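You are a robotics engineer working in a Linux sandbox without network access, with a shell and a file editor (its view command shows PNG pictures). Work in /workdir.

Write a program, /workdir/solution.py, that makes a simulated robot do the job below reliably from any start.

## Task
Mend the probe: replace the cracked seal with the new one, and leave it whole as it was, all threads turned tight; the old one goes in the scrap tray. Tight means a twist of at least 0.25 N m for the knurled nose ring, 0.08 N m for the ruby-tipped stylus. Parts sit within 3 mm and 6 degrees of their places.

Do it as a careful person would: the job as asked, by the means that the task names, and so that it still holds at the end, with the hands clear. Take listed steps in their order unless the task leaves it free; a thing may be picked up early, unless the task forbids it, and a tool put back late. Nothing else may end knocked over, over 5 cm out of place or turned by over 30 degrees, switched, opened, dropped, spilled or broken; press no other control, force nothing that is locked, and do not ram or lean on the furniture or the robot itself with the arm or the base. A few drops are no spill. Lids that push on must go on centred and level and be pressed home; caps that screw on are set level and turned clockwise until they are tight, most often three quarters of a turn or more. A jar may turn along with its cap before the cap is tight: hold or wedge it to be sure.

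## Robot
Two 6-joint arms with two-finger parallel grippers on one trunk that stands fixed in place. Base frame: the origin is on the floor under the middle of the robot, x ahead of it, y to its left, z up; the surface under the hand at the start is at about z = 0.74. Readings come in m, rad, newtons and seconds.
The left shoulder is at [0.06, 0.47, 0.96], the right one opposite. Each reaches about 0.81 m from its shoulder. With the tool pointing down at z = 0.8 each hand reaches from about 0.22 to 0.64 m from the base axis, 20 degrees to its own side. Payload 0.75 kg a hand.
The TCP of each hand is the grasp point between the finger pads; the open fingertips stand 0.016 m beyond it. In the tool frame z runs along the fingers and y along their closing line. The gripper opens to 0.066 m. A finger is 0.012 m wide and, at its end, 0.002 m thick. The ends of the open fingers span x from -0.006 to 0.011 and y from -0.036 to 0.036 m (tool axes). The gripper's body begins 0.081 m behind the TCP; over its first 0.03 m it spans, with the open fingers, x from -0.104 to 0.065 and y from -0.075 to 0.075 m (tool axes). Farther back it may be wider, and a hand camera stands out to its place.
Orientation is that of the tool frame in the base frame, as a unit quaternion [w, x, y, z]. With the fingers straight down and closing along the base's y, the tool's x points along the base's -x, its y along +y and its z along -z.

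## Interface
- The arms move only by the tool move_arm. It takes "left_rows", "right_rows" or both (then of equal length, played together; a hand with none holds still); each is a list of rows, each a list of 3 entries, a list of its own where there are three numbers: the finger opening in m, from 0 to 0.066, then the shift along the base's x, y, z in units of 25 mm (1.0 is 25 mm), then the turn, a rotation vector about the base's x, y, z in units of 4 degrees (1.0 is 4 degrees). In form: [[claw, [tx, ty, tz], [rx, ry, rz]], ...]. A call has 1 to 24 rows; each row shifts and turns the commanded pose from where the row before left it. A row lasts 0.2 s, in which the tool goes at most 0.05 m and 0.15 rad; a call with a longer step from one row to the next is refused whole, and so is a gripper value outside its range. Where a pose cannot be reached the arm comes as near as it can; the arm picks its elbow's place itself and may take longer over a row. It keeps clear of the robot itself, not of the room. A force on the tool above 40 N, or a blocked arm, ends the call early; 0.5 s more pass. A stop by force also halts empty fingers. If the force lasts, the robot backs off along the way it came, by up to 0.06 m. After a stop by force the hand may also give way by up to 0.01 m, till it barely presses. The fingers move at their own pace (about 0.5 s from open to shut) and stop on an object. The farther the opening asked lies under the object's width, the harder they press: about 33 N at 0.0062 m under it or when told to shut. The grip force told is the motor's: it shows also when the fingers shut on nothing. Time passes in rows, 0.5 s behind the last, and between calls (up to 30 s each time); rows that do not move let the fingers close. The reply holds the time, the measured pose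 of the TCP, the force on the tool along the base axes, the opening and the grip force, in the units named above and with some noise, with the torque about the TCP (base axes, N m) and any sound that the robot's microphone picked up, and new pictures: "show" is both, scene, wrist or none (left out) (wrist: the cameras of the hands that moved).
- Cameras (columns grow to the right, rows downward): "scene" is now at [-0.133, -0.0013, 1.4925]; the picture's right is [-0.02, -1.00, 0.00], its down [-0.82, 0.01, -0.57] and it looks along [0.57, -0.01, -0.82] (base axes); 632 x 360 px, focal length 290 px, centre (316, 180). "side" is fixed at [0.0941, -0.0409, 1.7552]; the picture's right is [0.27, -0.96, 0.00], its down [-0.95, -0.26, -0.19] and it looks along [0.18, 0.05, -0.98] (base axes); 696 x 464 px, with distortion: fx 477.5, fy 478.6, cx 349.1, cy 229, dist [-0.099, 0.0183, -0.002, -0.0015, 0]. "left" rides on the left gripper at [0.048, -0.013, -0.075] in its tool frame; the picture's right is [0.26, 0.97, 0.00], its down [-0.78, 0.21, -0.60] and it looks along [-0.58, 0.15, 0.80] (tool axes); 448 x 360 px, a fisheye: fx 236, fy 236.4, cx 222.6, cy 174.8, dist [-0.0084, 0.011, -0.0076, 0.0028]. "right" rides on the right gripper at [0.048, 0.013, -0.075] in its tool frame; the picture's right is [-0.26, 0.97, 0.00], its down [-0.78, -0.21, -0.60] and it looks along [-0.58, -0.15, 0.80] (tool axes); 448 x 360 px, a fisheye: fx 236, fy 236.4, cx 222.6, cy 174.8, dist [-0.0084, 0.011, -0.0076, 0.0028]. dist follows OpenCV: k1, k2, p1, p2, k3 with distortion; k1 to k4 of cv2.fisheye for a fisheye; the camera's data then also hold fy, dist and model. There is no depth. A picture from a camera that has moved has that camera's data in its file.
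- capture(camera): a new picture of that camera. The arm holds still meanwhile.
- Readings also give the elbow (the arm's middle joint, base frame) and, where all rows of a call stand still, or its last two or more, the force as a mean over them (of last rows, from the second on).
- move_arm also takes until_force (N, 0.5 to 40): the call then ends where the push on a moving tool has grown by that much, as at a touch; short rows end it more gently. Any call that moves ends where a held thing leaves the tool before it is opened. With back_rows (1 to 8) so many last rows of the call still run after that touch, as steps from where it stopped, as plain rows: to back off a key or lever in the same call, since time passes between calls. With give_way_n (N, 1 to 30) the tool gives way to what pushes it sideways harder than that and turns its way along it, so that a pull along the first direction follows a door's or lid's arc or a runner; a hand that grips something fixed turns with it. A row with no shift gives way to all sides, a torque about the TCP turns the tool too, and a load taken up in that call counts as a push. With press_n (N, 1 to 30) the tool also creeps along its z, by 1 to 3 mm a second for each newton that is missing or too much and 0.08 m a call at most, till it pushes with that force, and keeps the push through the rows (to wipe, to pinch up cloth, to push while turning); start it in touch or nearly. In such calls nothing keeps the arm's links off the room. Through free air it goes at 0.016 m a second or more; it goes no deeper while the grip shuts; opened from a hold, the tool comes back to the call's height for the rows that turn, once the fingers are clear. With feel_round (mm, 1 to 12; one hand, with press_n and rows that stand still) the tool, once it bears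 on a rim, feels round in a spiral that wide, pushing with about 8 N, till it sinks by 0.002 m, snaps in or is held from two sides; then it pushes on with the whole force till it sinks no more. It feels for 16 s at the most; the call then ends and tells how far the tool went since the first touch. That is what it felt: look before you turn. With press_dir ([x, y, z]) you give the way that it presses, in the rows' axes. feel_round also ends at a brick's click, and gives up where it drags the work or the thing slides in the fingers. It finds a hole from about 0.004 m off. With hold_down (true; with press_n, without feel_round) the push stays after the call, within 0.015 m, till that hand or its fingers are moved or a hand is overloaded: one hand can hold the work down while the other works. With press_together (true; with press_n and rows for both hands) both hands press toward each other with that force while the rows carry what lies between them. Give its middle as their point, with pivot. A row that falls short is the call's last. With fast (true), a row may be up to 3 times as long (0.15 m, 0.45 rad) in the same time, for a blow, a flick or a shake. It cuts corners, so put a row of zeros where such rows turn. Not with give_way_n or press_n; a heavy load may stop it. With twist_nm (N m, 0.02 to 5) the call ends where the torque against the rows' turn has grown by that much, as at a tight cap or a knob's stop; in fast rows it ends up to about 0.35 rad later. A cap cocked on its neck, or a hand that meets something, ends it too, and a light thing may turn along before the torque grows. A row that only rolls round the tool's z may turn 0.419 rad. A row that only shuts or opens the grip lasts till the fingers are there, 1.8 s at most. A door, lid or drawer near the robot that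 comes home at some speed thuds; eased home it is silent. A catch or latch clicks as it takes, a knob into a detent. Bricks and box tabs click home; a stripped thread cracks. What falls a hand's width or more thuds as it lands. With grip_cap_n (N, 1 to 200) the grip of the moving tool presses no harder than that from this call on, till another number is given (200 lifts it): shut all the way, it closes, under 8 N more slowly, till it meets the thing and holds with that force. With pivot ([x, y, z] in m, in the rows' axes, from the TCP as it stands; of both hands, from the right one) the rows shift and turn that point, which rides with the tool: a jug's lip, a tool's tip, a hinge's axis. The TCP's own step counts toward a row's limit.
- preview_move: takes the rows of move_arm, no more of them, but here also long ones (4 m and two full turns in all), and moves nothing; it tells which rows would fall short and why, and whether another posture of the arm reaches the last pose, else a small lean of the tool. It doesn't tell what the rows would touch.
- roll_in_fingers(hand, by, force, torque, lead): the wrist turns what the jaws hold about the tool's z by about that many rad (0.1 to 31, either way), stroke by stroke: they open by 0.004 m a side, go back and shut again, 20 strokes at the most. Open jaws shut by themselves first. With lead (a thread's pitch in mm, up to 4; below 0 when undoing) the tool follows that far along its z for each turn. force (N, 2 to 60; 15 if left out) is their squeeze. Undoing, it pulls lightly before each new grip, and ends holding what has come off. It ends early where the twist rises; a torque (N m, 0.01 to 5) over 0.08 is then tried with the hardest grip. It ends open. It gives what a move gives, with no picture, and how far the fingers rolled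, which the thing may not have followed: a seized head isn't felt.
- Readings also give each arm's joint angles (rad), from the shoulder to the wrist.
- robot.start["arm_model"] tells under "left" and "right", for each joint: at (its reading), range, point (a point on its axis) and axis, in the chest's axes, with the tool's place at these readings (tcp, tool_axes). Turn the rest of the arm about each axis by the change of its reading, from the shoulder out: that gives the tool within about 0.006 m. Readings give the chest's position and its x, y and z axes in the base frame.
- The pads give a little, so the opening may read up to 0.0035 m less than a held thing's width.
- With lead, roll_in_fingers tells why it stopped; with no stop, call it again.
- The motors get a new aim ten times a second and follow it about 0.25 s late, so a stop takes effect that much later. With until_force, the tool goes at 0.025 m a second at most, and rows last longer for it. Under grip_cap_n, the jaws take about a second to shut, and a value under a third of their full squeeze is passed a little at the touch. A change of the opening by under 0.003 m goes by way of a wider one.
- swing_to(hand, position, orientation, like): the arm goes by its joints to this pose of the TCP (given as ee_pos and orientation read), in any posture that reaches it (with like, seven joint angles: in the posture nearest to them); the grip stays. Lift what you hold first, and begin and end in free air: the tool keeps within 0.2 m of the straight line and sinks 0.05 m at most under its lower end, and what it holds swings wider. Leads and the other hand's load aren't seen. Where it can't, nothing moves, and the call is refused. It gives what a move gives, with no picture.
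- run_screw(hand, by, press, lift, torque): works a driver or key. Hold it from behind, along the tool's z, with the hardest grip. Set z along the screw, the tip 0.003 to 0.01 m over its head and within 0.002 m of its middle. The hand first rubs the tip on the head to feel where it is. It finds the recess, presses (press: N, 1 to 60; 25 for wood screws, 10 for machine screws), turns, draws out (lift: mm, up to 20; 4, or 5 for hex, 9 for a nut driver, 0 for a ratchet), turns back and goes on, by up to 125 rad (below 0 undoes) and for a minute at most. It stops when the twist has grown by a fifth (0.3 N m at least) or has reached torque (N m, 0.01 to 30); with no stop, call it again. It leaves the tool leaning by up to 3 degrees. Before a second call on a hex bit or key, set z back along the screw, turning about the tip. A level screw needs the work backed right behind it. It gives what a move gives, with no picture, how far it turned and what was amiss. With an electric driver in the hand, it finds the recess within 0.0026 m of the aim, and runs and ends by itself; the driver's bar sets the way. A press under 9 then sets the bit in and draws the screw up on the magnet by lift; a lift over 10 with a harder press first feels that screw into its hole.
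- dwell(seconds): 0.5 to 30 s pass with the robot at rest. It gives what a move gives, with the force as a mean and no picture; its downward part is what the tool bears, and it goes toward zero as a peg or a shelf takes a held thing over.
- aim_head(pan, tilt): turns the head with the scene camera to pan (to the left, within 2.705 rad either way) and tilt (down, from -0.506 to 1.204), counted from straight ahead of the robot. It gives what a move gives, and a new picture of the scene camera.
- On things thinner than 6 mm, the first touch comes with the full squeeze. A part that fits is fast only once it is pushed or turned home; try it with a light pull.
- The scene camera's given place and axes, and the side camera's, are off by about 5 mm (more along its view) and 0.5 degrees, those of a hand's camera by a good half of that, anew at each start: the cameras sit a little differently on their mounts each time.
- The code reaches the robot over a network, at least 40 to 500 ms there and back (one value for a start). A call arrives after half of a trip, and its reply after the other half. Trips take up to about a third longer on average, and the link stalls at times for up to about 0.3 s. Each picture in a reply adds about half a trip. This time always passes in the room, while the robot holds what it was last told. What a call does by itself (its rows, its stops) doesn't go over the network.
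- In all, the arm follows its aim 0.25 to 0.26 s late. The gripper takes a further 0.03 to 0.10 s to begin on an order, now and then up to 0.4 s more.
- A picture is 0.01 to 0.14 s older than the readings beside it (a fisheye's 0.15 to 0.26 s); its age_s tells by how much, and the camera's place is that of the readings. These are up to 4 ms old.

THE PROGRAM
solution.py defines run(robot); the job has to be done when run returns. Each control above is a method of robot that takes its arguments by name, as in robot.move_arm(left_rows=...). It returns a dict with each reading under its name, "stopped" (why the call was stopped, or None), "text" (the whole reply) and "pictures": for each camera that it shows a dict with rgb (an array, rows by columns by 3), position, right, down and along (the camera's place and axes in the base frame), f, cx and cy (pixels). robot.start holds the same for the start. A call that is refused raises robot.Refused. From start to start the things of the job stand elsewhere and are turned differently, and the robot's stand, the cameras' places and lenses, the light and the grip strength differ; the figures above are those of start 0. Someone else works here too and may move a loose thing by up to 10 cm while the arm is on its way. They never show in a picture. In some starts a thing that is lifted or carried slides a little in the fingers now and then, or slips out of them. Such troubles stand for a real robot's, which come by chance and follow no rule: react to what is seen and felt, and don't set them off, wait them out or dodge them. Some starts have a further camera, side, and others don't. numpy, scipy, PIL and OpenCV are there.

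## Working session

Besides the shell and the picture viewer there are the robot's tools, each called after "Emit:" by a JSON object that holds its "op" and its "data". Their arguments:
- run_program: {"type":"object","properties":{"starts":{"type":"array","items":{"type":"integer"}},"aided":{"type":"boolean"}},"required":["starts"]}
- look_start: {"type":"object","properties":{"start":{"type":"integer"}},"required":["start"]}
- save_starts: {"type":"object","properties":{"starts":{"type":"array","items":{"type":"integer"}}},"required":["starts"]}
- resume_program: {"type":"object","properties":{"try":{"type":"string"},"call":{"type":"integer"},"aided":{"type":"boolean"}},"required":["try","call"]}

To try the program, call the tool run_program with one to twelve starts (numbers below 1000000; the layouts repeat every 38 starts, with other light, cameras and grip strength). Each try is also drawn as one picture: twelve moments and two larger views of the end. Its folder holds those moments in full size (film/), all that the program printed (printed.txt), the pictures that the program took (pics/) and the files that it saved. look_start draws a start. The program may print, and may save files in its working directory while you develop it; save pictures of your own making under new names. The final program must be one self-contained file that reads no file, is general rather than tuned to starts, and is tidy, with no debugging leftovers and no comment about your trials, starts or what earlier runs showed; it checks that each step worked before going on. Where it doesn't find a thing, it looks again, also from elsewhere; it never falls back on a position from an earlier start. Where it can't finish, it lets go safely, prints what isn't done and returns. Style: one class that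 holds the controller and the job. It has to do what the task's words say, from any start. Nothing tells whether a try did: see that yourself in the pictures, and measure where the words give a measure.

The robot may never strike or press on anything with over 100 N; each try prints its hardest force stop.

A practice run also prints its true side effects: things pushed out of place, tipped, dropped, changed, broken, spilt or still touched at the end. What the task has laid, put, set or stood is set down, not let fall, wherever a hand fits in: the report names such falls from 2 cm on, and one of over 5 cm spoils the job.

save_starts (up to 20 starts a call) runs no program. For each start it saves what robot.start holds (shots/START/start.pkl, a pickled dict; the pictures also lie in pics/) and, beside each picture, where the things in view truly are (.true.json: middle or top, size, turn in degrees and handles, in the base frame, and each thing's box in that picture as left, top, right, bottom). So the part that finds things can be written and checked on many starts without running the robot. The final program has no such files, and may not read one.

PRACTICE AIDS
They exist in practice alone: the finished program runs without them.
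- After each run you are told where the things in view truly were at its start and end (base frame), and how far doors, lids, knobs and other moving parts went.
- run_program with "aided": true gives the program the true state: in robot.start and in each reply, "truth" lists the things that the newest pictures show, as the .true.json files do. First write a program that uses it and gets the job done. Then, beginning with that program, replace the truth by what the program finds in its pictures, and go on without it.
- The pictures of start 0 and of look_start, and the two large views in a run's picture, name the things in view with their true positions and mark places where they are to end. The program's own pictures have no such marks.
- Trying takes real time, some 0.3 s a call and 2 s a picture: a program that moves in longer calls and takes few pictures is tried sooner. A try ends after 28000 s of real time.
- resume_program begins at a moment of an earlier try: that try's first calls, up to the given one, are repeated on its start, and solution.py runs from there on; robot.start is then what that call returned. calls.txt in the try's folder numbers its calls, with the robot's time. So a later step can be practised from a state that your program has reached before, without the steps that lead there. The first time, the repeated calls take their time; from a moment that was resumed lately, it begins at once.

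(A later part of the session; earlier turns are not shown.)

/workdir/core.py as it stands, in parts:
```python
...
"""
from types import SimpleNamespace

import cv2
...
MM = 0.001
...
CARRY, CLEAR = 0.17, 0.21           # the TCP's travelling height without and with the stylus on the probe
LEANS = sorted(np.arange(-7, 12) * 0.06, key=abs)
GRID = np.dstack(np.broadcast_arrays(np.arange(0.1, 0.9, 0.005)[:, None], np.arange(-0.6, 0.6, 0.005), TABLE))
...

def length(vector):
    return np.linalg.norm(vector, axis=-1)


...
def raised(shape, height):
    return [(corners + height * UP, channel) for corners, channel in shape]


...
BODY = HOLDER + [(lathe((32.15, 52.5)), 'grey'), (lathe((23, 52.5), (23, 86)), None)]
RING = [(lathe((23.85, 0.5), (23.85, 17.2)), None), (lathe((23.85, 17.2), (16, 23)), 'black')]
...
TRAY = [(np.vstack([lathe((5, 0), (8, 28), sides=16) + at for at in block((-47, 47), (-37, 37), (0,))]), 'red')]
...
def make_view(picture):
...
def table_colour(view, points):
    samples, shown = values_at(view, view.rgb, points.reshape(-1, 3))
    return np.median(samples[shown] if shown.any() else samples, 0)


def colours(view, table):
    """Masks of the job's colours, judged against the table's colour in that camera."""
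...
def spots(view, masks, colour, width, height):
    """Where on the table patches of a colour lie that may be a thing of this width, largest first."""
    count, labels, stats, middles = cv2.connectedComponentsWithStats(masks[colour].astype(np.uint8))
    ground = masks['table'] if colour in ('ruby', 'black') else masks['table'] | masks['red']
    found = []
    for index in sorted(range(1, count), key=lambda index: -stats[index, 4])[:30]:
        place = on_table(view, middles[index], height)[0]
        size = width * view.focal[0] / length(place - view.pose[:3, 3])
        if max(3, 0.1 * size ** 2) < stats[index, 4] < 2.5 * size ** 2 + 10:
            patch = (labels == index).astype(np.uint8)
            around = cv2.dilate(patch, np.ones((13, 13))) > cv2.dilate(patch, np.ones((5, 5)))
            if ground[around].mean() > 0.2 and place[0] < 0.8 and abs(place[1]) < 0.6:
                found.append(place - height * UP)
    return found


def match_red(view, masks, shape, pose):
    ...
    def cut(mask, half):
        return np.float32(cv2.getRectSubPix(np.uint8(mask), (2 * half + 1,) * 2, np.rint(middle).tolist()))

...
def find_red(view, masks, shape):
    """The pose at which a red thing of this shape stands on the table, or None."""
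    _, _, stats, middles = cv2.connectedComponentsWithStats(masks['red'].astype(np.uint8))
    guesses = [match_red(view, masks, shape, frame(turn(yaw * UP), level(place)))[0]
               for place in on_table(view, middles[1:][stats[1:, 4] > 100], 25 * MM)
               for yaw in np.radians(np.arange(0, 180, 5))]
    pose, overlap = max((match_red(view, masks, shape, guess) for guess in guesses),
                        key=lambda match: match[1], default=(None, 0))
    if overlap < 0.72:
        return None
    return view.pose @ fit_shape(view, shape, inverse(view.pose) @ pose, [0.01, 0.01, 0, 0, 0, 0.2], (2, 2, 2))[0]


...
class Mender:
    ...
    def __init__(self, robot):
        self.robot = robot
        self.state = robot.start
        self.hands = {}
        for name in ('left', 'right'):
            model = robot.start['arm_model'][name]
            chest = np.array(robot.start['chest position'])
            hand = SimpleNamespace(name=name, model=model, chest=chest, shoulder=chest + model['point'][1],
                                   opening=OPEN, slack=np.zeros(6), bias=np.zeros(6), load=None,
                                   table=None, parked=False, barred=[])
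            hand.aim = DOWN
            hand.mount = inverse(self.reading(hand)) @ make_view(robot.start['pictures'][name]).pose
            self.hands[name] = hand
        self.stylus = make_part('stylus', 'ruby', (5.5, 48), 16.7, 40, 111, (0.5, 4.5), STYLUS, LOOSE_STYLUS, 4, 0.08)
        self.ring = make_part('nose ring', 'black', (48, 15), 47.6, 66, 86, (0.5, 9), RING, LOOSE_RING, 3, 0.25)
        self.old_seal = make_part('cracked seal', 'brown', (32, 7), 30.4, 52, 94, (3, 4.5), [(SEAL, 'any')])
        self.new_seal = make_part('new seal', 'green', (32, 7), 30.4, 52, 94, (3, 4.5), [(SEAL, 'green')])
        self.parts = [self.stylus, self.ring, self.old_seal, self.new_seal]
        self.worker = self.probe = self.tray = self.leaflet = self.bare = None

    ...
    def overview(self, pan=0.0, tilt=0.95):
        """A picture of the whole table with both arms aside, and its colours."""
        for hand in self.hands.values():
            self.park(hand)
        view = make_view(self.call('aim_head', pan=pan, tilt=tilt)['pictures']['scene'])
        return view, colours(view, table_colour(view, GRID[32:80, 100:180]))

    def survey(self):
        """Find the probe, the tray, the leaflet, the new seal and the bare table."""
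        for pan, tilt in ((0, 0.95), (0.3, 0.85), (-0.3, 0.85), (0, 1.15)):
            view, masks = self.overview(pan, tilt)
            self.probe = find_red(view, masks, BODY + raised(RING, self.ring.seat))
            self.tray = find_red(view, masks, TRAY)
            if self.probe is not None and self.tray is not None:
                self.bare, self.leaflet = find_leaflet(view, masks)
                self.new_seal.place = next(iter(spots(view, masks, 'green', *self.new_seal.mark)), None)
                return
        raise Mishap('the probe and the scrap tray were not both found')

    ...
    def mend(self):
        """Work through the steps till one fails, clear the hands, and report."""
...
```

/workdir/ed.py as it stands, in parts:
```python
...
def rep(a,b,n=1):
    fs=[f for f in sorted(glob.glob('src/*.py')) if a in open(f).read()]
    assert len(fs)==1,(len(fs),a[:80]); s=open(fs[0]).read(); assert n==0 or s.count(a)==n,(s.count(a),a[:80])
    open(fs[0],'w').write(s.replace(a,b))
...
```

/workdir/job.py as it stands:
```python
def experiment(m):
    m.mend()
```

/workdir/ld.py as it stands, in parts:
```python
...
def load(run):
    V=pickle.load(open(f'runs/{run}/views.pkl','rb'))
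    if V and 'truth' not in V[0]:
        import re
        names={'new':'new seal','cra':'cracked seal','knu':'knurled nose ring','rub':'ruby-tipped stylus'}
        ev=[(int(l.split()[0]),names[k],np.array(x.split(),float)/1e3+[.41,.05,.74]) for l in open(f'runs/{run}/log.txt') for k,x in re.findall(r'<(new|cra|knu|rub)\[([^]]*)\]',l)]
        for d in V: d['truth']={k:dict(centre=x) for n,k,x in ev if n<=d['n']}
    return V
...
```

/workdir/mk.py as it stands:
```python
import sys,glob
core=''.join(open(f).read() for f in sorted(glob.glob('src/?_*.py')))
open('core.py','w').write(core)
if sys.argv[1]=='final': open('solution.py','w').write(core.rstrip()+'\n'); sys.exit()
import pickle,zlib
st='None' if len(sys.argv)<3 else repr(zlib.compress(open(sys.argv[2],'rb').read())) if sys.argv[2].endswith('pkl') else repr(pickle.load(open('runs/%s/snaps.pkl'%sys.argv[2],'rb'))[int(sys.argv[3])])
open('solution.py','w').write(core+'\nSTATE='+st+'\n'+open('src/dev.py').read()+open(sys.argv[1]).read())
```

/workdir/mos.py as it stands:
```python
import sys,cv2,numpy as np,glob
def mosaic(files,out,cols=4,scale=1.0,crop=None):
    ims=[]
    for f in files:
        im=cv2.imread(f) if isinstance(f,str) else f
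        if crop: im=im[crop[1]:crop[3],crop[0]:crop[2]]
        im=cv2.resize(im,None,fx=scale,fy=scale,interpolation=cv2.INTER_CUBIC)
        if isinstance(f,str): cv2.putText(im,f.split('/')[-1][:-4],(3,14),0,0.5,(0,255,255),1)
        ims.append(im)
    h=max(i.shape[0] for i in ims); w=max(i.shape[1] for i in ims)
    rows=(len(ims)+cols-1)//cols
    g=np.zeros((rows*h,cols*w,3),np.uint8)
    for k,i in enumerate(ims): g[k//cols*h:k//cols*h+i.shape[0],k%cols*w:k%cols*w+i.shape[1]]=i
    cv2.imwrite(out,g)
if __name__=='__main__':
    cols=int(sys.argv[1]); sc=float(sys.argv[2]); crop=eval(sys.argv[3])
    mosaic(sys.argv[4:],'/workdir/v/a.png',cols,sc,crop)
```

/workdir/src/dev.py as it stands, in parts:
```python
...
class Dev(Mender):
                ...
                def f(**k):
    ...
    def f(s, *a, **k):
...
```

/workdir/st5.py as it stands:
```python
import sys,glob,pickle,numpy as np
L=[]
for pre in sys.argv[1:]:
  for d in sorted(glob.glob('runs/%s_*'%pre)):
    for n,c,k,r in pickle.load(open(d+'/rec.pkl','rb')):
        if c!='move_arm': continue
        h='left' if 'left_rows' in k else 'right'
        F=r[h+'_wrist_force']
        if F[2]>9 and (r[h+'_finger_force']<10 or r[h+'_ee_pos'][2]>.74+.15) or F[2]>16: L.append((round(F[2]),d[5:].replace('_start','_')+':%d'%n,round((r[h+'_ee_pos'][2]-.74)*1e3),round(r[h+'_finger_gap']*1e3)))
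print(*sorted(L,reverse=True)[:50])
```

View /workdir/v/a.png

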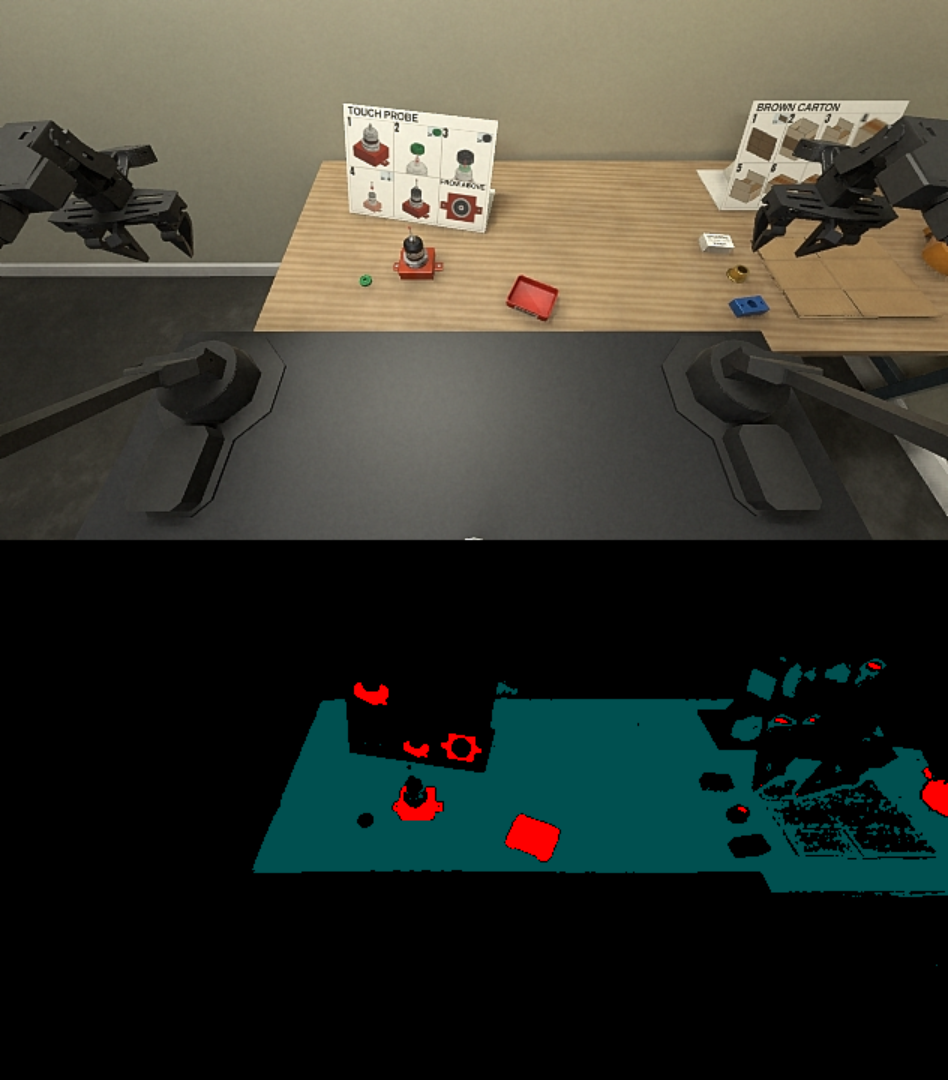

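```bash
cd /workdir && cat sc2.py; cat ed.py; ls runs/*/scene*.pkl | wc -l; ls shots | wc -l
```

```text
import pickle,glob,cv2,numpy as np,time
from mos import mosaic
from core import *
WHOLE=BODY+raised(RING,86*MM)
ims=[]
for s in (52,83,85,86,82):
    f=glob.glob(f'runs/0*start{s}/scene.pkl')[0]
    p,t=pickle.load(open(f,'rb')); v=make_view(p)
    M=colours(v,GRID[32:80,100:180].reshape(-1,3))
    c=project(v,apply(inverse(v.pose),np.array(t['knurled nose ring']['centre'])-[0,0,.05]))[0].astype(int)
    cr=lambda im:cv2.resize(im[c[1]-32:c[1]+32,c[0]-32:c[0]+32],None,fx=4,fy=4,interpolation=cv2.INTER_NEAREST)
    m=np.zeros_like(p['rgb']); 
    for k,col in dict(table=(90,140,170),steel=(200,200,200),black=(255,0,0),red=(0,0,255),green=(0,255,0)).items(): m[M[k]]=col
    ims.append(np.vstack([cr(p['rgb'][...,::-1]),cr(m)]))
mosaic(ims,'v/a.png',5)
import glob
def rep(a,b,n=1):
    fs=[f for f in sorted(glob.glob('src/*.py')) if a in open(f).read()]
    assert len(fs)==1,(len(fs),a[:80]); s=open(fs[0]).read(); assert n==0 or s.count(a)==n,(s.count(a),a[:80])
    open(fs[0],'w').write(s.replace(a,b))
def fun(name,new):
    import re
    for f in sorted(glob.glob('src/?_*.py')):
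        s=open(f).read(); m=re.search(r'^( *)def %s\(.*?(?=\n\n+\1(def |# ---|[A-Z])|\n\n\n|\n*\Z)'%name,s,re.S|re.M)
        if m: open(f,'w').write(s[:m.start()]+new.strip('\n')+s[m.end():]); return
    assert 0,name
141
38
```

```bash
cd /workdir && cp -r src src_045 && cat > t2.py <<'E'
from ed import *
rep('''def length(vector):''','''def in_workspace(place):
    return place[0] < 0.8 and abs(place[1]) < 0.6


def length(vector):''')
rep("> 0.2 and place[0] < 0.8 and abs(place[1]) < 0.6:","> 0.2 and in_workspace(place):")
rep('''        return np.float32(cv2.getRectSubPix(np.uint8(mask), (2 * half + 1,) * 2, np.rint(middle).tolist()))''',
'''        return cv2.warpAffine(np.float32(mask), np.c_[np.eye(2), half - np.rint(middle)], (2 * half + 1,) * 2)''')
rep('''25 * MM)
               for yaw in np.radians(np.arange(0, 180, 5))]''','''25 * MM) if in_workspace(place)
               for yaw in np.radians(np.arange(0, 180, 5))]''')
rep('''        for pan, tilt in ((0, 0.95), (0.3, 0.85), (-0.3, 0.85), (0, 1.15)):
            view, masks = self.overview(pan, tilt)''','''        for _ in GAZES:
            view, masks = self.overview(*next(self.gazes))''')
rep('''LEANS = sorted''','''GAZES = (0, 0.95), (0.3, 0.85), (-0.3, 0.85), (0, 1.15)   # the head's pan and tilt
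LEANS = sorted''')
rep('''from types import SimpleNamespace
''','''from itertools import cycle
from types import SimpleNamespace
''')
rep('''        self.worker = self.probe =''','''        self.gazes = cycle(GAZES)
        self.worker = self.probe =''')
E
python3 t2.py && python3 mk.py job.py && cat > sc3.py <<'E'
import pickle,glob,cv2,numpy as np,sys
from multiprocessing import Pool
from core import *
cv2.setNumThreads(1)
WHOLE=BODY+raised(RING,86*MM)
def one(r):
    fs=sorted(glob.glob(r+'/scene*.pkl'),key=lambda f:int(f.split('scene')[1][:-4] or 0))
    if not fs: return
    p,t=pickle.load(open(fs[0],'rb'))
    if 'knurled nose ring' not in t: return
    v=make_view(p); M=colours(v,table_colour(v,GRID[32:80,100:180]))
    a=find_red(v,M,WHOLE); b=find_red(v,M,TRAY)
    tt=t.get('scrap tray') or t.get('scrap')
    ea=None if a is None else length((a[:2,3]-t['knurled nose ring']['centre'][:2]))*1e3
    eb=None if b is None else length((b[:2,3]-(tt.get('centre') or tt.get('top'))[:2]))*1e3
    return r,ea,eb
with Pool(8) as P: R=[x for x in P.map(one,sorted(glob.glob('runs/*'))) if x]
print(len(R))
for r,a,b in R:
    if a is None or b is None or a>25 or b>25: print(r,a,b)
print(np.percentile([[a,b] for r,a,b in R if a and b],[50,90,100],axis=0))
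E
time python3 sc3.py
```

```text
120
runs/020_start85 26.432487621176964 24.27503232761324
[[ 6.85714355  7.51892978]
 [15.42083639 13.57983693]
 [26.43248762 24.27503233]]
real	2m7.100s
user	4m10.331s
sys	0m0.636s
```

```bash
cd /workdir && cat > j3.py <<'E'
def experiment(m):
    k = int(abs(m.state['left_ee_pos'][0]) * 1e4) % 3 + 1
    for _ in range(k): next(m.gazes)
    print('gaze', k)
    m.mend()
E
python3 mk.py j3.py && awk 'length>120' core.py
```

```text
(no output)
```

Emit:
{"op": "run_program", "data": {"starts": [1181,1186,1187,1188,1189,1190,1191,1192,1193,1194,1195,1196], "aided": true}}

```text
start 1181: the program ran to its end; ended at 556 s after 406 calls; force stops 0; side effects: none; picture: runs/046_start1181/film.png
truly, at the start (base frame, m): new seal middle [0.363, 0.283, 0.745], turned 21.0 degrees; knurled nose ring middle [0.41, 0.15, 0.837], turned -90.0 degrees; ruby-tipped stylus middle [0.41, 0.15, 0.876], turned -90.0 degrees; scrap top [0.305, -0.147, 0.744], turned -116.0 degrees; scrap tray middle [0.305, -0.147, 0.754], turned -116.0 degrees; leaflet middle [0.666, 0.154, 0.873], turned -102.0 degrees
truly, at the end (base frame, m): new seal middle [0.41, 0.15, 0.839], turned 9.0 degrees; knurled nose ring middle [0.41, 0.15, 0.837], turned 42.0 degrees; ruby-tipped stylus middle [0.41, 0.15, 0.876], turned 7.0 degrees; cracked seal middle [0.306, -0.145, 0.749], turned 162.0 degrees; scrap top [0.306, -0.146, 0.744], turned -116.0 degrees; bearing block middle [0.28, -0.68, 0.753], turned -82.0 degrees; flanged bush middle [0.38, -0.7, 0.755], turned -90.0 degrees; spacer box middle [0.48, -0.68, 0.755], turned -96.0 degrees
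gaze 1
The probe is mended.

start 1186: the program ran to its end; ended at 612 s after 352 calls; force stops 0; side effects: none; picture: runs/046_start1186/film.png
truly, at the start (base frame, m): new seal middle [0.296, 0.02, 0.745], turned -169.0 degrees; knurled nose ring middle [0.41, -0.05, 0.837], turned -90.0 degrees; ruby-tipped stylus middle [0.41, -0.05, 0.876], turned -90.0 degrees; scrap top [0.327, -0.256, 0.744], turned -70.0 degrees; scrap tray middle [0.327, -0.256, 0.754], turned -70.0 degrees; leaflet middle [0.625, 0.019, 0.873], turned -82.0 degrees
truly, at the end (base frame, m): new seal middle [0.41, -0.05, 0.839], turned 177.0 degrees; knurled nose ring middle [0.41, -0.05, 0.837], turned 42.0 degrees; ruby-tipped stylus middle [0.41, -0.05, 0.876], turned 4.0 degrees; cracked seal middle [0.328, -0.254, 0.749], turned -122.0 degrees; scrap top [0.327, -0.256, 0.744], turned -70.0 degrees; scrap tray middle [0.327, -0.256, 0.754], turned -70.0 degrees
gaze 1
The probe is mended.

start 1187: the program ran to its end; ended at 599 s after 469 calls; force stops 0; side effects: none; picture: runs/046_start1187/film.png
truly, at the start (base frame, m): new seal middle [0.526, -0.013, 0.745], turned -77.0 degrees; knurled nose ring middle [0.41, 0.05, 0.837], turned -90.0 degrees; ruby-tipped stylus middle [0.41, 0.05, 0.876], turned -90.0 degrees; scrap top [0.415, -0.167, 0.744], turned -101.0 degrees; scrap tray middle [0.415, -0.167, 0.754], turned -101.0 degrees
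truly, at the end (base frame, m): new seal middle [0.41, 0.05, 0.839], turned -44.0 degrees; knurled nose ring middle [0.41, 0.05, 0.837], turned 34.0 degrees; ruby-tipped stylus middle [0.41, 0.05, 0.876], turned -1.0 degrees; cracked seal middle [0.417, -0.166, 0.749], turned 173.0 degrees; scrap top [0.417, -0.166, 0.744], turned -101.0 degrees; bearing block middle [0.28, -0.78, 0.753], turned -82.0 degrees
gaze 2
300 Mishap: the nose ring slipped.
316 Mishap: the nose ring slipped.
The probe is mended.

start 1188: the program ran to its end; ended at 623 s after 484 calls; force stops 0; side effects: none; picture: runs/046_start1188/film.png
truly, at the start (base frame, m): new seal middle [0.567, 0.007, 0.745], turned 44.0 degrees; knurled nose ring middle [0.46, 0.1, 0.837], turned -90.0 degrees; ruby-tipped stylus middle [0.46, 0.1, 0.876], turned -90.0 degrees; scrap top [0.327, -0.081, 0.744], turned -75.0 degrees; scrap tray middle [0.327, -0.081, 0.754], turned -75.0 degrees; leaflet middle [0.723, 0.136, 0.873], turned -90.0 degrees
truly, at the end (base frame, m): new seal middle [0.46, 0.1, 0.839], turned 130.0 degrees; knurled nose ring middle [0.46, 0.1, 0.837], turned 43.0 degrees; ruby-tipped stylus middle [0.46, 0.1, 0.876], turned 7.0 degrees; cracked seal middle [0.33, -0.079, 0.749], turned -177.0 degrees; scrap top [0.327, -0.081, 0.744], turned -75.0 degrees; bearing block middle [0.33, -0.73, 0.753], turned -82.0 degrees
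gaze 3
319 Mishap: the thread of the nose ring did not take.
The probe is mended.

start 1189: the program ran to its end; ended at 518 s after 380 calls; force stops 0; side effects: none; picture: runs/046_start1189/film.png
truly, at the start (base frame, m): new seal middle [0.276, 0.091, 0.745], turned -69.0 degrees; knurled nose ring middle [0.41, 0.05, 0.837], turned -90.0 degrees; ruby-tipped stylus middle [0.41, 0.05, 0.876], turned -90.0 degrees; scrap top [0.348, -0.139, 0.744], turned -105.0 degrees; scrap tray middle [0.348, -0.139, 0.754], turned -105.0 degrees; leaflet middle [0.61, 0.059, 0.873], turned -75.0 degrees
truly, at the end (base frame, m): new seal middle [0.41, 0.05, 0.839], turned -61.0 degrees; knurled nose ring middle [0.41, 0.05, 0.837], turned 40.0 degrees; ruby-tipped stylus middle [0.41, 0.05, 0.876], turned -1.0 degrees; cracked seal middle [0.346, -0.145, 0.749], turned -86.0 degrees; scrap top [0.347, -0.146, 0.744], turned -105.0 degrees; bearing block middle [0.28, -0.78, 0.753], turned -82.0 degrees
gaze 1
The probe is mended.

start 1190: the program ran to its end; ended at 614 s after 421 calls; force stops 0; side effects: none; picture: runs/046_start1190/film.png
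truly, at the start (base frame, m): new seal middle [0.387, 0.098, 0.745], turned 92.0 degrees; knurled nose ring middle [0.46, -0.05, 0.837], turned -90.0 degrees; ruby-tipped stylus middle [0.46, -0.05, 0.876], turned -90.0 degrees; scrap top [0.304, -0.304, 0.744], turned -96.0 degrees; scrap tray middle [0.304, -0.304, 0.754], turned -96.0 degrees
truly, at the end (base frame, m): new seal middle [0.46, -0.05, 0.839], turned 54.0 degrees; knurled nose ring middle [0.46, -0.05, 0.837], turned 53.0 degrees; ruby-tipped stylus middle [0.46, -0.05, 0.876], turned -7.0 degrees; cracked seal middle [0.305, -0.305, 0.749], turned -144.0 degrees; scrap top [0.304, -0.304, 0.744], turned -96.0 degrees; scrap tray middle [0.304, -0.304, 0.754], turned -96.0 degrees
gaze 2
177 Mishap: the new seal is not where it was.
The probe is mended.

start 1191: the program ran to its end; ended at 652 s after 444 calls; force stops 0; side effects: none; picture: runs/046_start1191/film.png
truly, at the start (base frame, m): new seal middle [0.373, 0.234, 0.745], turned 57.0 degrees; knurled nose ring middle [0.325, 0.184, 0.837], turned -45.0 degrees; ruby-tipped stylus middle [0.325, 0.184, 0.876], turned -45.0 degrees; scrap top [0.494, -0.025, 0.744], turned -40.0 degrees; scrap tray middle [0.494, -0.025, 0.754], turned -40.0 degrees; leaflet middle [0.602, 0.313, 0.873], turned -58.0 degrees
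truly, at the end (base frame, m): new seal middle [0.325, 0.184, 0.839], turned 35.0 degrees; knurled nose ring middle [0.325, 0.184, 0.837], turned 92.0 degrees; ruby-tipped stylus middle [0.325, 0.184, 0.876], turned 56.0 degrees; cracked seal middle [0.495, -0.022, 0.749], turned -76.0 degrees; scrap top [0.496, -0.024, 0.744], turned -40.0 degrees
gaze 2
170 Mishap: the cracked seal is not where it was.
The probe is mended.

start 1192: the program ran to its end; ended at 561 s after 388 calls; force stops 0; side effects: none; picture: runs/046_start1192/film.png
truly, at the start (base frame, m): new seal middle [0.511, 0.305, 0.745], turned -32.0 degrees; knurled nose ring middle [0.41, 0.05, 0.837], turned -90.0 degrees; ruby-tipped stylus middle [0.41, 0.05, 0.876], turned -90.0 degrees; scrap top [0.348, -0.267, 0.744], turned -123.0 degrees; scrap tray middle [0.348, -0.267, 0.754], turned -123.0 degrees; leaflet middle [0.621, -0.078, 0.873], turned -81.0 degrees
truly, at the end (base frame, m): new seal middle [0.41, 0.05, 0.839], turned -64.0 degrees; knurled nose ring middle [0.41, 0.05, 0.837], turned 56.0 degrees; ruby-tipped stylus middle [0.41, 0.05, 0.876], turned 2.0 degrees; cracked seal middle [0.349, -0.265, 0.749], turned -154.0 degrees; scrap top [0.35, -0.265, 0.744], turned -123.0 degrees; bearing block middle [0.28, -0.78, 0.753], turned -82.0 degrees; scrap tray middle [0.35, -0.265, 0.754], turned -123.0 degrees; flanged bush middle [0.38, -0.8, 0.755], turned -90.0 degrees
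gaze 1
The probe is mended.

start 1193: the program ran to its end; ended at 602 s after 400 calls; force stops 0; side effects: none; picture: runs/046_start1193/film.png
truly, at the start (base frame, m): new seal middle [0.506, 0.023, 0.745], turned -59.0 degrees; knurled nose ring middle [0.46, 0.1, 0.837], turned -90.0 degrees; ruby-tipped stylus middle [0.46, 0.1, 0.876], turned -90.0 degrees; scrap top [0.323, -0.055, 0.744], turned -75.0 degrees; scrap tray middle [0.323, -0.055, 0.754], turned -75.0 degrees; leaflet middle [0.708, 0.038, 0.873], turned -97.0 degrees
truly, at the end (base frame, m): new seal middle [0.46, 0.1, 0.839], turned -29.0 degrees; knurled nose ring middle [0.46, 0.1, 0.837], turned 41.0 degrees; ruby-tipped stylus middle [0.46, 0.1, 0.876], turned 5.0 degrees; cracked seal middle [0.324, -0.057, 0.749], turned -28.0 degrees; scrap top [0.323, -0.056, 0.744], turned -75.0 degrees; bearing block middle [0.33, -0.73, 0.753], turned -82.0 degrees
gaze 2
119 Mishap: the nose ring slipped.
The probe is mended.

start 1194: the program ran to its end; ended at 501 s after 364 calls; force stops 0; side effects: none; picture: runs/046_start1194/film.png
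truly, at the start (base frame, m): new seal middle [0.299, 0.023, 0.745], turned -149.0 degrees; knurled nose ring middle [0.46, -0.1, 0.837], turned -90.0 degrees; ruby-tipped stylus middle [0.46, -0.1, 0.876], turned -90.0 degrees; scrap top [0.315, -0.261, 0.744], turned -88.0 degrees; scrap tray middle [0.315, -0.261, 0.754], turned -88.0 degrees
truly, at the end (base frame, m): new seal middle [0.46, -0.1, 0.839], turned -171.0 degrees; knurled nose ring middle [0.46, -0.1, 0.837], turned 42.0 degrees; ruby-tipped stylus middle [0.46, -0.1, 0.876], turned 1.0 degrees; cracked seal middle [0.314, -0.261, 0.749], turned -123.0 degrees; scrap top [0.316, -0.26, 0.744], turned -88.0 degrees; scrap tray middle [0.316, -0.26, 0.754], turned -88.0 degrees
gaze 2
The probe is mended.

start 1195: the program ran to its end; ended at 525 s after 388 calls; force stops 0; side effects: none; picture: runs/046_start1195/film.png
truly, at the start (base frame, m): new seal middle [0.395, 0.308, 0.745], turned 141.0 degrees; knurled nose ring middle [0.361, 0.219, 0.837], turned -45.0 degrees; ruby-tipped stylus middle [0.361, 0.219, 0.876], turned -45.0 degrees; scrap top [0.395, 0.0, 0.744], turned -42.0 degrees; scrap tray middle [0.395, 0.0, 0.754], turned -42.0 degrees; leaflet middle [0.518, 0.401, 0.873], turned -40.0 degrees
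truly, at the end (base frame, m): new seal middle [0.361, 0.219, 0.839], turned 150.0 degrees; knurled nose ring middle [0.361, 0.219, 0.837], turned 93.0 degrees; ruby-tipped stylus middle [0.361, 0.219, 0.876], turned 44.0 degrees; cracked seal middle [0.394, -0.001, 0.749], turned -139.0 degrees; scrap top [0.395, -0.001, 0.744], turned -42.0 degrees; leaflet middle [0.518, 0.401, 0.873], turned -40.0 degrees
gaze 3
The probe is mended.

start 1196: the program ran to its end; ended at 573 s after 408 calls; force stops 0; side effects: none; picture: runs/046_start1196/film.png
truly, at the start (base frame, m): new seal middle [0.337, 0.151, 0.745], turned -86.0 degrees; knurled nose ring middle [0.36, -0.05, 0.837], turned -90.0 degrees; ruby-tipped stylus middle [0.36, -0.05, 0.876], turned -90.0 degrees; scrap top [0.294, -0.284, 0.744], turned -88.0 degrees; scrap tray middle [0.294, -0.284, 0.754], turned -88.0 degrees; leaflet middle [0.547, -0.094, 0.873], turned -88.0 degrees
truly, at the end (base frame, m): new seal middle [0.36, -0.05, 0.839], turned -29.0 degrees; knurled nose ring middle [0.36, -0.05, 0.837], turned 45.0 degrees; ruby-tipped stylus middle [0.36, -0.05, 0.876], turned 13.0 degrees; cracked seal middle [0.293, -0.285, 0.749], turned -144.0 degrees; scrap top [0.294, -0.284, 0.744], turned -88.0 degrees; scrap tray middle [0.294, -0.284, 0.754], turned -88.0 degrees
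gaze 1
The probe is mended.
```

```bash
cd /workdir && python3 chk.py 046; python3 st4.py 046 | tail -10 | head -4; python3 st5.py 046 | tail -2; ./l 046_start1188 296 330 170
```

```text
046_start1181 | ring b0.15 n17 28@51 40@47 57@42 | ylus b0.11 n18 22@7 25@7 20@7 | F22 fr1 pick4
046_start1186 | ring b0.16 n20 35@45 44@45 64@42 | ylus b0.12 n18 18@7 23@4 28@4 | F21 fr1 pick3
046_start1187 | ring b0.15 n17 23@43 36@39 51@34 | ylus b0.08 n18 16@-2 28@-2 26@-2 | F28 fr1 pick7
    slip  p[ 35.3 116.1 18.8]  p[ 37.3 117.1 163.1] <knu[ 54 131 12] y-94 t0>
    slip  p[ 58.3 133.6 19.5] <knu[ 55 133 12] y-94 t0>  p[ 63.6 129.8 163.9] <knu[ 47 130 12] y-91 t0>
046_start1188 | ring b0.17 n17 22@52 36@47 52@43 | ylus b0.13 n17 12@7 23@7 29@7 | F22 fr2 pick6
046_start1189 | ring b0.16 n16 22@50 40@45 58@40 | ylus b0.11 n18 18@-2 24@-2 30@-2 | F24 fr1 pick4
046_start1190 | ring b0.16 n17 26@61 42@57 61@53 | ylus b0.10 n19 18@-2 19@-7 24@-7 | F30 fr2 pick5
046_start1191 | ring b0.15 n17 24@102 42@96 62@92 | ylus b0.15 n14 4@65 10@59 27@56 | F21 fr3 pick6
046_start1192 | ring b0.18 n18 30@63 46@60 52@57 | ylus b0.14 n16 15@7 15@3 26@2 | F26 fr1 pick4
046_start1193 | ring b0.15 n17 25@50 36@45 52@41 | ylus b0.11 n17 10@5 18@5 28@5 | F26 fr0 pick4
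    slip   p[-126.3 -1.7 48.4] <knu[-129 -3 12] y-107 t0>
046_start1194 | ring b0.15 n16 20@53 29@48 48@42 | ylus b0.11 n17 13@1 19@1 31@1 | F25 fr1 pick3
046_start1195 | ring b0.12 n18 43@101 44@97 74@93 | ylus b0.15 n17 6@45 22@44 27@44 | F23 fr2 pick4
046_start1196 | ring b0.08 n16 27@56 41@50 63@45 | ylus b0.12 n18 15@13 21@13 23@13 | F22 fr1 pick5
est foot [-0.3  0.5  1.7  7.2 27.4] true [0.  0.  1.  4.  5.5 6. ]
0.592 046_start1191 212 cracked seal 9.1 6.0 [6.  5.2 6.2]
0.438 046_start1189 186 cracked seal 6.9 5.0 [-4.6 -6.2  7.1]
0.293 046_start1196 147 cracked seal 4.9 4.0 [-3.  -4.5  9.9]
(13, '046_1196:215', 19, 46) (11, '046_1193:208', 23, 45) (11, '046_1189:166', 17, 52) (9, '046_1196:69', 17, 32)
296 l p[-123.3 -4.6 18.4] [0.1 -0.3] q0.01 65.5 F[4 -6 -2] T-0.04 
297 l p[-123.2 -4.2 18.2] [0.2 -0.2] q0.01 65.5 F[4 -4 -2] T-0.01 
298 l p[-124.6 -1.8 18.4] [-0.3 0.5] q0.01 65.5 F[0 0 -1] T-0.06 
299 l p[-124.6 -2. 19.] [-0.3 0.7] q0.02 65.5 F[-3 5 -1] T-0.16 
300 PART nose ring [-123.7 -3.9 1.5] 0.74/124 0.73/124 0.73/124 .. 0.74/124
301 l p[-123.8 -3.7 19.4] [-0.1 0.3] q0.02 65.5 F[-1 2 -3] T-0.18 
302 l p[-123.3 -4.8 19.9] [0.1 -0.2] q0.03 47.2 F[2 -3 0] T-0.01 <knu[-123 -4 12] y-104 t0>
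303 l p[-120.7 -7.1 170.9] [-0.1 0.1] q0.03 47.2 F[1 0 -7] T-0.08 <knu[-121 -7 163] y-104 t0>
303 >> set_on nose ring
304 l p[-120. -8.3 173.6] [0. -0.1] q2.71 47.3 F[0 2 -5] T-0.07 <knu[-120 -8 164] y50 t1>
305 l p[0.7 3. 167.3] [-0.1 0.1] q2.72 47.2 F[-12 11 -3] T-0.11 <knu[1 3 153] y61 t5>
306 truth <knu[1 3 154] y61 t5>
306 LOAD None [1.5 -0.1 24.] [0. -0.] 0.73/90 0.69/91 0.74/90 .. 0.78/90
306 PROBE bias [4.1 8.9 0.5] [-0.1 0.6 0.] 0.99/140 0.99/140 .. 0.99/140
307 l p[0.6 1.9 157.6] [-0.2 0.4] q2.72 47.2 F[3 -2 2] T-0.08 <knu[1 2 143] y61 t4>
308 truth <knu[1 3 141] y61 t4>
308 LOAD None [1.6 -0.2 24.] [-0.2 -0.] 0.74/90 0.76/91 0.75/91 .. 0.76/91
308 PROBE bias [4.1 9.3 0.2] [-0.2 0.6 0.] 0.99/149 0.99/149 .. 0.99/149
309 l p[0.3 2.2 152.8] [-0.2 0.2] q2.72 47.2 F[2 -2 2] T-0.13 <knu[1 2 139] y61 t5>
310 l p[-1. 0.2 149.1] [0. 0.] q2.72 47.2 F[2 0 4] T-0.14 <knu[0 0 135] y61 t5>
311 l p[-1.6 0.8 143.2] [0. 0.] q2.72 47.2 F[2 -2 3] T0.1 <knu[-1 1 129] y61 t5>
312 l p[-2.7 1.8 135.9] [-0.4 0.3] q2.72 47.2 F[-7 6 0] T0.12 <knu[-2 2 122] y61 t4>
313 l p[-2.8 1.9 129.9] [-0.2 0.2] q2.72 47.2 F[1 0 1] T0.11 <knu[-2 2 116] y61 t5>
314 l p[-3.7 2.5 122.3] [-0.7 0.6] q2.72 47.2 F[-9 8 -1] T0.04 <new[0 0 99] y131 t0> <knu[-3 3 108] y61 t4>
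315 l p[-1.7 1.8 117.3] [-0.4 0.7] q2.72 47.2 F[-10 10 6] T0.03 <knu[-1 2 103] y61 t4>
316 l p[-1.2 0.3 115.4] [-0.3 0.2] q2.72 47.2 F[5 -5 7] T0.15 <knu[0 0 101] y61 t5>
317 l {press_n: 3} p[-0.2 -0.5 115.7] [-0.1 -0.2] q0.02 47.2 F[-2 0 2] T0.2 <knu[1 0 102] y-93 t5>
318 swin l p[-0.4 -0.5 115.5] [0.3 -0.4] q0.02 47.2 F[9 -9 7] T-0.02 <knu[1 0 102] y-94 t5>
319 l p[-0.1 -0.7 125.] [0.5 -0.4] q0.02 47.2 F[-1 -2 -7] T0.05 <knu[1 -1 111] y-93 t5>
319 COMES_OFF .. 
319 MISHAP the thread of the nose ring did not take
319 >> recover
320 l p[-0.4 -0.6 163.3] [0. 0.] q0.02 47.2 F[1 -1 -6] T-0.01 <knu[1 0 149] y-93 t5>
320 >> refit nose ring
320 FREE_SPOT [-125. -2. 0.] .. 
321 truth <knu[1 0 150] y-93 t5>
321 LOAD None [2.1 -0. 23.4] [-8.4 0.] 0.60/91 0.47/91 0.61/90 .. 0.68/88
322 l p[-139.1 12.9 176.1] [5.1 -6.7] q0.02 47.2 F[7 -8 -1] T-0.03 <knu[-137 12 162] y-104 t3>
323 PART False stylus [25.6 116.4 -1.] 0.71/28 0.71/28 0.71/28 .. 0.71/28
324 PART False cracked seal [-134.8 -182.5 8.9] 0.50/24 0.00/0 0.29/24 .. 0.50/24
324 >> release left
325 l p[-127.3 4.2 45.9] [4.6 -6.] q0.03 47.2 F[-3 3 1] T-0.1 <knu[-125 4 31] y-104 t2>
326 l p[-124.8 0.7 46.2] [5. -6.6] q0.03 47.2 F[-4 7 1] T-0.04 <knu[-122 0 32] y-104 t3>
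327 LOAD None [2.1 0.1 23.3] [-8.2 0.] 0.89/89 0.90/89 0.88/89 .. 0.90/89
328 l p[-124.6 -1. 41.1] [5.3 -6.8] q0.03 47.2 F[-3 5 2] T-0.08 <knu[-122 -1 27] y-104 t3>
329 l p[-125.8 0.1 32.7] [4.8 -6.2] q0.03 47.2 F[-5 8 2] T-0.02 <knu[-123 0 18] y-104 t3>
330 l p[-125.7 -0.9 27.3] [5. -6.3] q0.03 47.2 F[-2 5 4] T-0.09 <knu[-123 -1 13] y-104 t3>/workdir/st4.py:10: DeprecationWarning: Pickle, copy, and deepcopy support will be removed from itertools in Python 3.14.
  m=Mender.__new__(Mender); m.__dict__.update(pickle.loads(zlib.decompress(sn[n]))); return m
```

```bash
cd /workdir && python3 mk.py final && cp solution.py final_047.py && awk 'length>120' solution.py; python3 -m pyflakes solution.py 2>&1 | head; grep -n -i "truth\|open(\|pickle\|start [0-9]" solution.py; wc -l solution.py
```

```text
python3.13: No module named pyflakes
1200 solution.py
```

Emit:
{"op": "run_program", "data": {"starts": [2014,2015,2016,2017,2018,2019,2020,2021,2022,2023,2024,2025]}}

```text
start 2014: the program ran to its end; ended at 545 s after 380 calls; force stops 0; side effects: none; picture: runs/047_start2014/film.png
truly, at the start (base frame, m): new seal middle [0.358, 0.166, 0.745], turned -85.0 degrees; knurled nose ring middle [0.41, 0.05, 0.837], turned -90.0 degrees; ruby-tipped stylus middle [0.41, 0.05, 0.876], turned -90.0 degrees; scrap top [0.261, -0.204, 0.744], turned -116.0 degrees; scrap tray middle [0.261, -0.204, 0.754], turned -116.0 degrees; leaflet middle [0.623, -0.042, 0.873], turned -96.0 degrees
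truly, at the end (base frame, m): new seal middle [0.41, 0.05, 0.839], turned -139.0 degrees; knurled nose ring middle [0.41, 0.05, 0.837], turned 54.0 degrees; ruby-tipped stylus middle [0.41, 0.05, 0.876], turned -1.0 degrees; cracked seal middle [0.264, -0.2, 0.749], turned 113.0 degrees; scrap top [0.263, -0.202, 0.744], turned -115.0 degrees; bearing block middle [0.28, -0.78, 0.753], turned -82.0 degrees; scrap tray middle [0.263, -0.202, 0.754], turned -115.0 degrees
The probe is mended.

start 2015: the program ran to its end; ended at 496 s after 387 calls; force stops 0; side effects: none; picture: runs/047_start2015/film.png
truly, at the start (base frame, m): new seal middle [0.326, 0.215, 0.745], turned -156.0 degrees; knurled nose ring middle [0.41, 0.05, 0.837], turned -90.0 degrees; ruby-tipped stylus middle [0.41, 0.05, 0.876], turned -90.0 degrees; scrap top [0.432, -0.242, 0.744], turned -66.0 degrees; leaflet middle [0.552, 0.184, 0.873], turned -89.0 degrees; scrap tray middle [0.432, -0.242, 0.754], turned -66.0 degrees
truly, at the end (base frame, m): new seal middle [0.41, 0.05, 0.839], turned -162.0 degrees; knurled nose ring middle [0.41, 0.05, 0.837], turned 43.0 degrees; ruby-tipped stylus middle [0.41, 0.05, 0.876], turned 2.0 degrees; cracked seal middle [0.433, -0.248, 0.749], turned -169.0 degrees; scrap top [0.435, -0.247, 0.744], turned -66.0 degrees; bearing block middle [0.28, -0.78, 0.753], turned -82.0 degrees
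The probe is mended.

start 2016: the program ran to its end; ended at 681 s after 460 calls; force stops 0; side effects: none; picture: runs/047_start2016/film.png
truly, at the start (base frame, m): new seal middle [0.57, 0.004, 0.745], turned 36.0 degrees; knurled nose ring middle [0.46, 0.1, 0.837], turned -90.0 degrees; ruby-tipped stylus middle [0.46, 0.1, 0.876], turned -90.0 degrees; scrap top [0.365, -0.046, 0.744], turned -54.0 degrees; scrap tray middle [0.365, -0.046, 0.754], turned -54.0 degrees
truly, at the end (base frame, m): new seal middle [0.46, 0.1, 0.839], turned 167.0 degrees; knurled nose ring middle [0.46, 0.1, 0.837], turned 21.0 degrees; ruby-tipped stylus middle [0.46, 0.1, 0.876], turned 8.0 degrees; cracked seal middle [0.367, -0.045, 0.749], turned 178.0 degrees; scrap top [0.366, -0.044, 0.744], turned -54.0 degrees; bearing block middle [0.33, -0.73, 0.753], turned -82.0 degrees
The probe is mended.

start 2017: the program ran to its end; ended at 683 s after 382 calls; force stops 0; side effects: none; picture: runs/047_start2017/film.png
truly, at the start (base frame, m): new seal middle [0.363, 0.284, 0.745], turned 21.0 degrees; knurled nose ring middle [0.41, 0.15, 0.837], turned -90.0 degrees; ruby-tipped stylus middle [0.41, 0.15, 0.876], turned -90.0 degrees; scrap top [0.305, -0.147, 0.744], turned -116.0 degrees; scrap tray middle [0.305, -0.147, 0.754], turned -116.0 degrees; leaflet middle [0.666, 0.154, 0.873], turned -102.0 degrees
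truly, at the end (base frame, m): new seal middle [0.41, 0.15, 0.839], turned 9.0 degrees; knurled nose ring middle [0.41, 0.15, 0.837], turned 43.0 degrees; ruby-tipped stylus middle [0.41, 0.15, 0.876], turned 7.0 degrees; cracked seal middle [0.306, -0.146, 0.749], turned 158.0 degrees; scrap top [0.305, -0.147, 0.744], turned -116.0 degrees; bearing block middle [0.28, -0.68, 0.753], turned -82.0 degrees; flanged bush middle [0.38, -0.7, 0.755], turned -90.0 degrees; spacer box middle [0.48, -0.68, 0.755], turned -96.0 degrees
The probe is mended.

start 2018: the program ran to its end; ended at 563 s after 423 calls; force stops 0; side effects: none; picture: runs/047_start2018/film.png
truly, at the start (base frame, m): new seal middle [0.439, 0.152, 0.745], turned -160.0 degrees; knurled nose ring middle [0.41, 0.05, 0.837], turned -90.0 degrees; ruby-tipped stylus middle [0.41, 0.05, 0.876], turned -90.0 degrees; scrap top [0.363, -0.25, 0.744], turned -77.0 degrees; scrap tray middle [0.363, -0.25, 0.754], turned -77.0 degrees; leaflet middle [0.693, -0.024, 0.873], turned -93.0 degrees
truly, at the end (base frame, m): new seal middle [0.41, 0.05, 0.839], turned 80.0 degrees; knurled nose ring middle [0.41, 0.05, 0.837], turned -19.0 degrees; ruby-tipped stylus middle [0.41, 0.05, 0.876], turned 1.0 degrees; cracked seal middle [0.363, -0.25, 0.749], turned -109.0 degrees; scrap top [0.364, -0.25, 0.744], turned -77.0 degrees; bearing block middle [0.28, -0.78, 0.753], turned -82.0 degrees; scrap tray middle [0.364, -0.25, 0.754], turned -77.0 degrees
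Mishap: the nose ring slipped.
The probe is mended.

start 2019: the program ran to its end; ended at 601 s after 380 calls; force stops 0; side effects: none; picture: runs/047_start2019/film.png
truly, at the start (base frame, m): new seal middle [0.301, 0.105, 0.745], turned 137.0 degrees; knurled nose ring middle [0.46, 0.1, 0.837], turned -90.0 degrees; ruby-tipped stylus middle [0.46, 0.1, 0.876], turned -90.0 degrees; scrap top [0.419, -0.2, 0.744], turned -103.0 degrees; leaflet middle [0.635, 0.046, 0.873], turned -91.0 degrees; scrap tray middle [0.419, -0.2, 0.754], turned -103.0 degrees
truly, at the end (base frame, m): new seal middle [0.46, 0.1, 0.839], turned 151.0 degrees; knurled nose ring middle [0.46, 0.1, 0.837], turned 44.0 degrees; ruby-tipped stylus middle [0.46, 0.1, 0.876], turned 4.0 degrees; cracked seal middle [0.422, -0.198, 0.749], turned 180.0 degrees; scrap top [0.423, -0.197, 0.744], turned -102.0 degrees; bearing block middle [0.33, -0.73, 0.753], turned -82.0 degrees
The probe is mended.

start 2020: the program ran to its end; ended at 638 s after 403 calls; force stops 0; side effects: none; picture: runs/047_start2020/film.png
truly, at the start (base frame, m): new seal middle [0.273, 0.03, 0.745], turned -141.0 degrees; knurled nose ring middle [0.396, 0.184, 0.837], turned -45.0 degrees; ruby-tipped stylus middle [0.396, 0.184, 0.876], turned -45.0 degrees; scrap top [0.508, -0.084, 0.744], turned -81.0 degrees; leaflet middle [0.58, 0.312, 0.873], turned -39.0 degrees; scrap tray middle [0.508, -0.084, 0.754], turned -81.0 degrees
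truly, at the end (base frame, m): new seal middle [0.396, 0.184, 0.839], turned -116.0 degrees; knurled nose ring middle [0.396, 0.184, 0.837], turned 91.0 degrees; ruby-tipped stylus middle [0.396, 0.184, 0.876], turned 47.0 degrees; cracked seal middle [0.511, -0.083, 0.749], turned -109.0 degrees; scrap top [0.509, -0.083, 0.744], turned -81.0 degrees
The probe is mended.

start 2021: the program ran to its end; ended at 571 s after 396 calls; force stops 0; side effects: none; picture: runs/047_start2021/film.png
truly, at the start (base frame, m): new seal middle [0.274, -0.04, 0.745], turned 75.0 degrees; knurled nose ring middle [0.36, 0.05, 0.837], turned -90.0 degrees; ruby-tipped stylus middle [0.36, 0.05, 0.876], turned -90.0 degrees; scrap top [0.273, -0.219, 0.744], turned -127.0 degrees; scrap tray middle [0.273, -0.219, 0.754], turned -127.0 degrees; leaflet middle [0.598, -0.069, 0.873], turned -101.0 degrees
truly, at the end (base frame, m): new seal middle [0.36, 0.05, 0.839], turned 97.0 degrees; knurled nose ring middle [0.36, 0.05, 0.837], turned 46.0 degrees; ruby-tipped stylus middle [0.36, 0.05, 0.876], turned 30.0 degrees; cracked seal middle [0.273, -0.219, 0.749], turned -172.0 degrees; scrap top [0.273, -0.219, 0.744], turned -127.0 degrees; bearing block middle [0.23, -0.78, 0.753], turned -82.0 degrees; scrap tray middle [0.273, -0.219, 0.754], turned -127.0 degrees; flanged bush middle [0.33, -0.8, 0.755], turned -90.0 degrees
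The probe is mended.

start 2022: the program ran to its end; ended at 603 s after 389 calls; force stops 0; side effects: none; picture: runs/047_start2022/film.png
truly, at the start (base frame, m): new seal middle [0.296, 0.02, 0.745], turned -169.0 degrees; knurled nose ring middle [0.41, -0.05, 0.837], turned -90.0 degrees; ruby-tipped stylus middle [0.41, -0.05, 0.876], turned -90.0 degrees; scrap top [0.327, -0.256, 0.744], turned -70.0 degrees; scrap tray middle [0.327, -0.256, 0.754], turned -70.0 degrees; leaflet middle [0.625, 0.019, 0.873], turned -82.0 degrees
truly, at the end (base frame, m): new seal middle [0.41, -0.05, 0.839], turned 177.0 degrees; knurled nose ring middle [0.41, -0.05, 0.837], turned 13.0 degrees; ruby-tipped stylus middle [0.41, -0.05, 0.876], turned 10.0 degrees; cracked seal middle [0.327, -0.256, 0.749], turned -118.0 degrees; scrap top [0.327, -0.256, 0.744], turned -70.0 degrees; scrap tray middle [0.327, -0.256, 0.754], turned -70.0 degrees
Mishap: the nose ring is not where it was.
The probe is mended.

start 2023: the program ran to its end; ended at 571 s after 449 calls; force stops 0; side effects: none; picture: runs/047_start2023/film.png
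truly, at the start (base frame, m): new seal middle [0.526, -0.013, 0.745], turned -77.0 degrees; knurled nose ring middle [0.41, 0.05, 0.837], turned -90.0 degrees; ruby-tipped stylus middle [0.41, 0.05, 0.876], turned -90.0 degrees; scrap top [0.415, -0.167, 0.744], turned -101.0 degrees; scrap tray middle [0.415, -0.167, 0.754], turned -101.0 degrees
truly, at the end (base frame, m): new seal middle [0.41, 0.05, 0.839], turned -45.0 degrees; knurled nose ring middle [0.41, 0.05, 0.837], turned 39.0 degrees; ruby-tipped stylus middle [0.41, 0.05, 0.876], turned 2.0 degrees; cracked seal middle [0.416, -0.163, 0.749], turned 143.0 degrees; scrap top [0.418, -0.158, 0.744], turned -101.0 degrees; bearing block middle [0.28, -0.78, 0.753], turned -82.0 degrees
The probe is mended.

start 2024: the program ran to its end; ended at 635 s after 426 calls; force stops 0; side effects: none; picture: runs/047_start2024/film.png
truly, at the start (base frame, m): new seal middle [0.567, 0.007, 0.745], turned 44.0 degrees; knurled nose ring middle [0.46, 0.1, 0.837], turned -90.0 degrees; ruby-tipped stylus middle [0.46, 0.1, 0.876], turned -90.0 degrees; scrap top [0.327, -0.081, 0.744], turned -75.0 degrees; scrap tray middle [0.327, -0.081, 0.754], turned -75.0 degrees
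truly, at the end (base frame, m): new seal middle [0.46, 0.1, 0.839], turned -1.0 degrees; knurled nose ring middle [0.46, 0.1, 0.837], turned 41.0 degrees; ruby-tipped stylus middle [0.46, 0.1, 0.876], turned 10.0 degrees; cracked seal middle [0.331, -0.077, 0.749], turned -166.0 degrees; scrap top [0.329, -0.078, 0.744], turned -75.0 degrees; bearing block middle [0.33, -0.73, 0.753], turned -82.0 degrees
The probe is mended.

start 2025: the program ran to its end; ended at 531 s after 387 calls; force stops 0; side effects: none; picture: runs/047_start2025/film.png
truly, at the start (base frame, m): new seal middle [0.276, 0.091, 0.745], turned -69.0 degrees; knurled nose ring middle [0.41, 0.05, 0.837], turned -90.0 degrees; ruby-tipped stylus middle [0.41, 0.05, 0.876], turned -90.0 degrees; scrap top [0.348, -0.139, 0.744], turned -105.0 degrees; scrap tray middle [0.348, -0.139, 0.754], turned -105.0 degrees; leaflet middle [0.61, 0.059, 0.873], turned -75.0 degrees
truly, at the end (base frame, m): new seal middle [0.41, 0.05, 0.839], turned -61.0 degrees; knurled nose ring middle [0.41, 0.05, 0.837], turned 42.0 degrees; ruby-tipped stylus middle [0.41, 0.05, 0.876], turned 0.0 degrees; cracked seal middle [0.347, -0.141, 0.749], turned -94.0 degrees; scrap top [0.348, -0.142, 0.744], turned -104.0 degrees; bearing block middle [0.28, -0.78, 0.753], turned -82.0 degrees
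The probe is mended.
```

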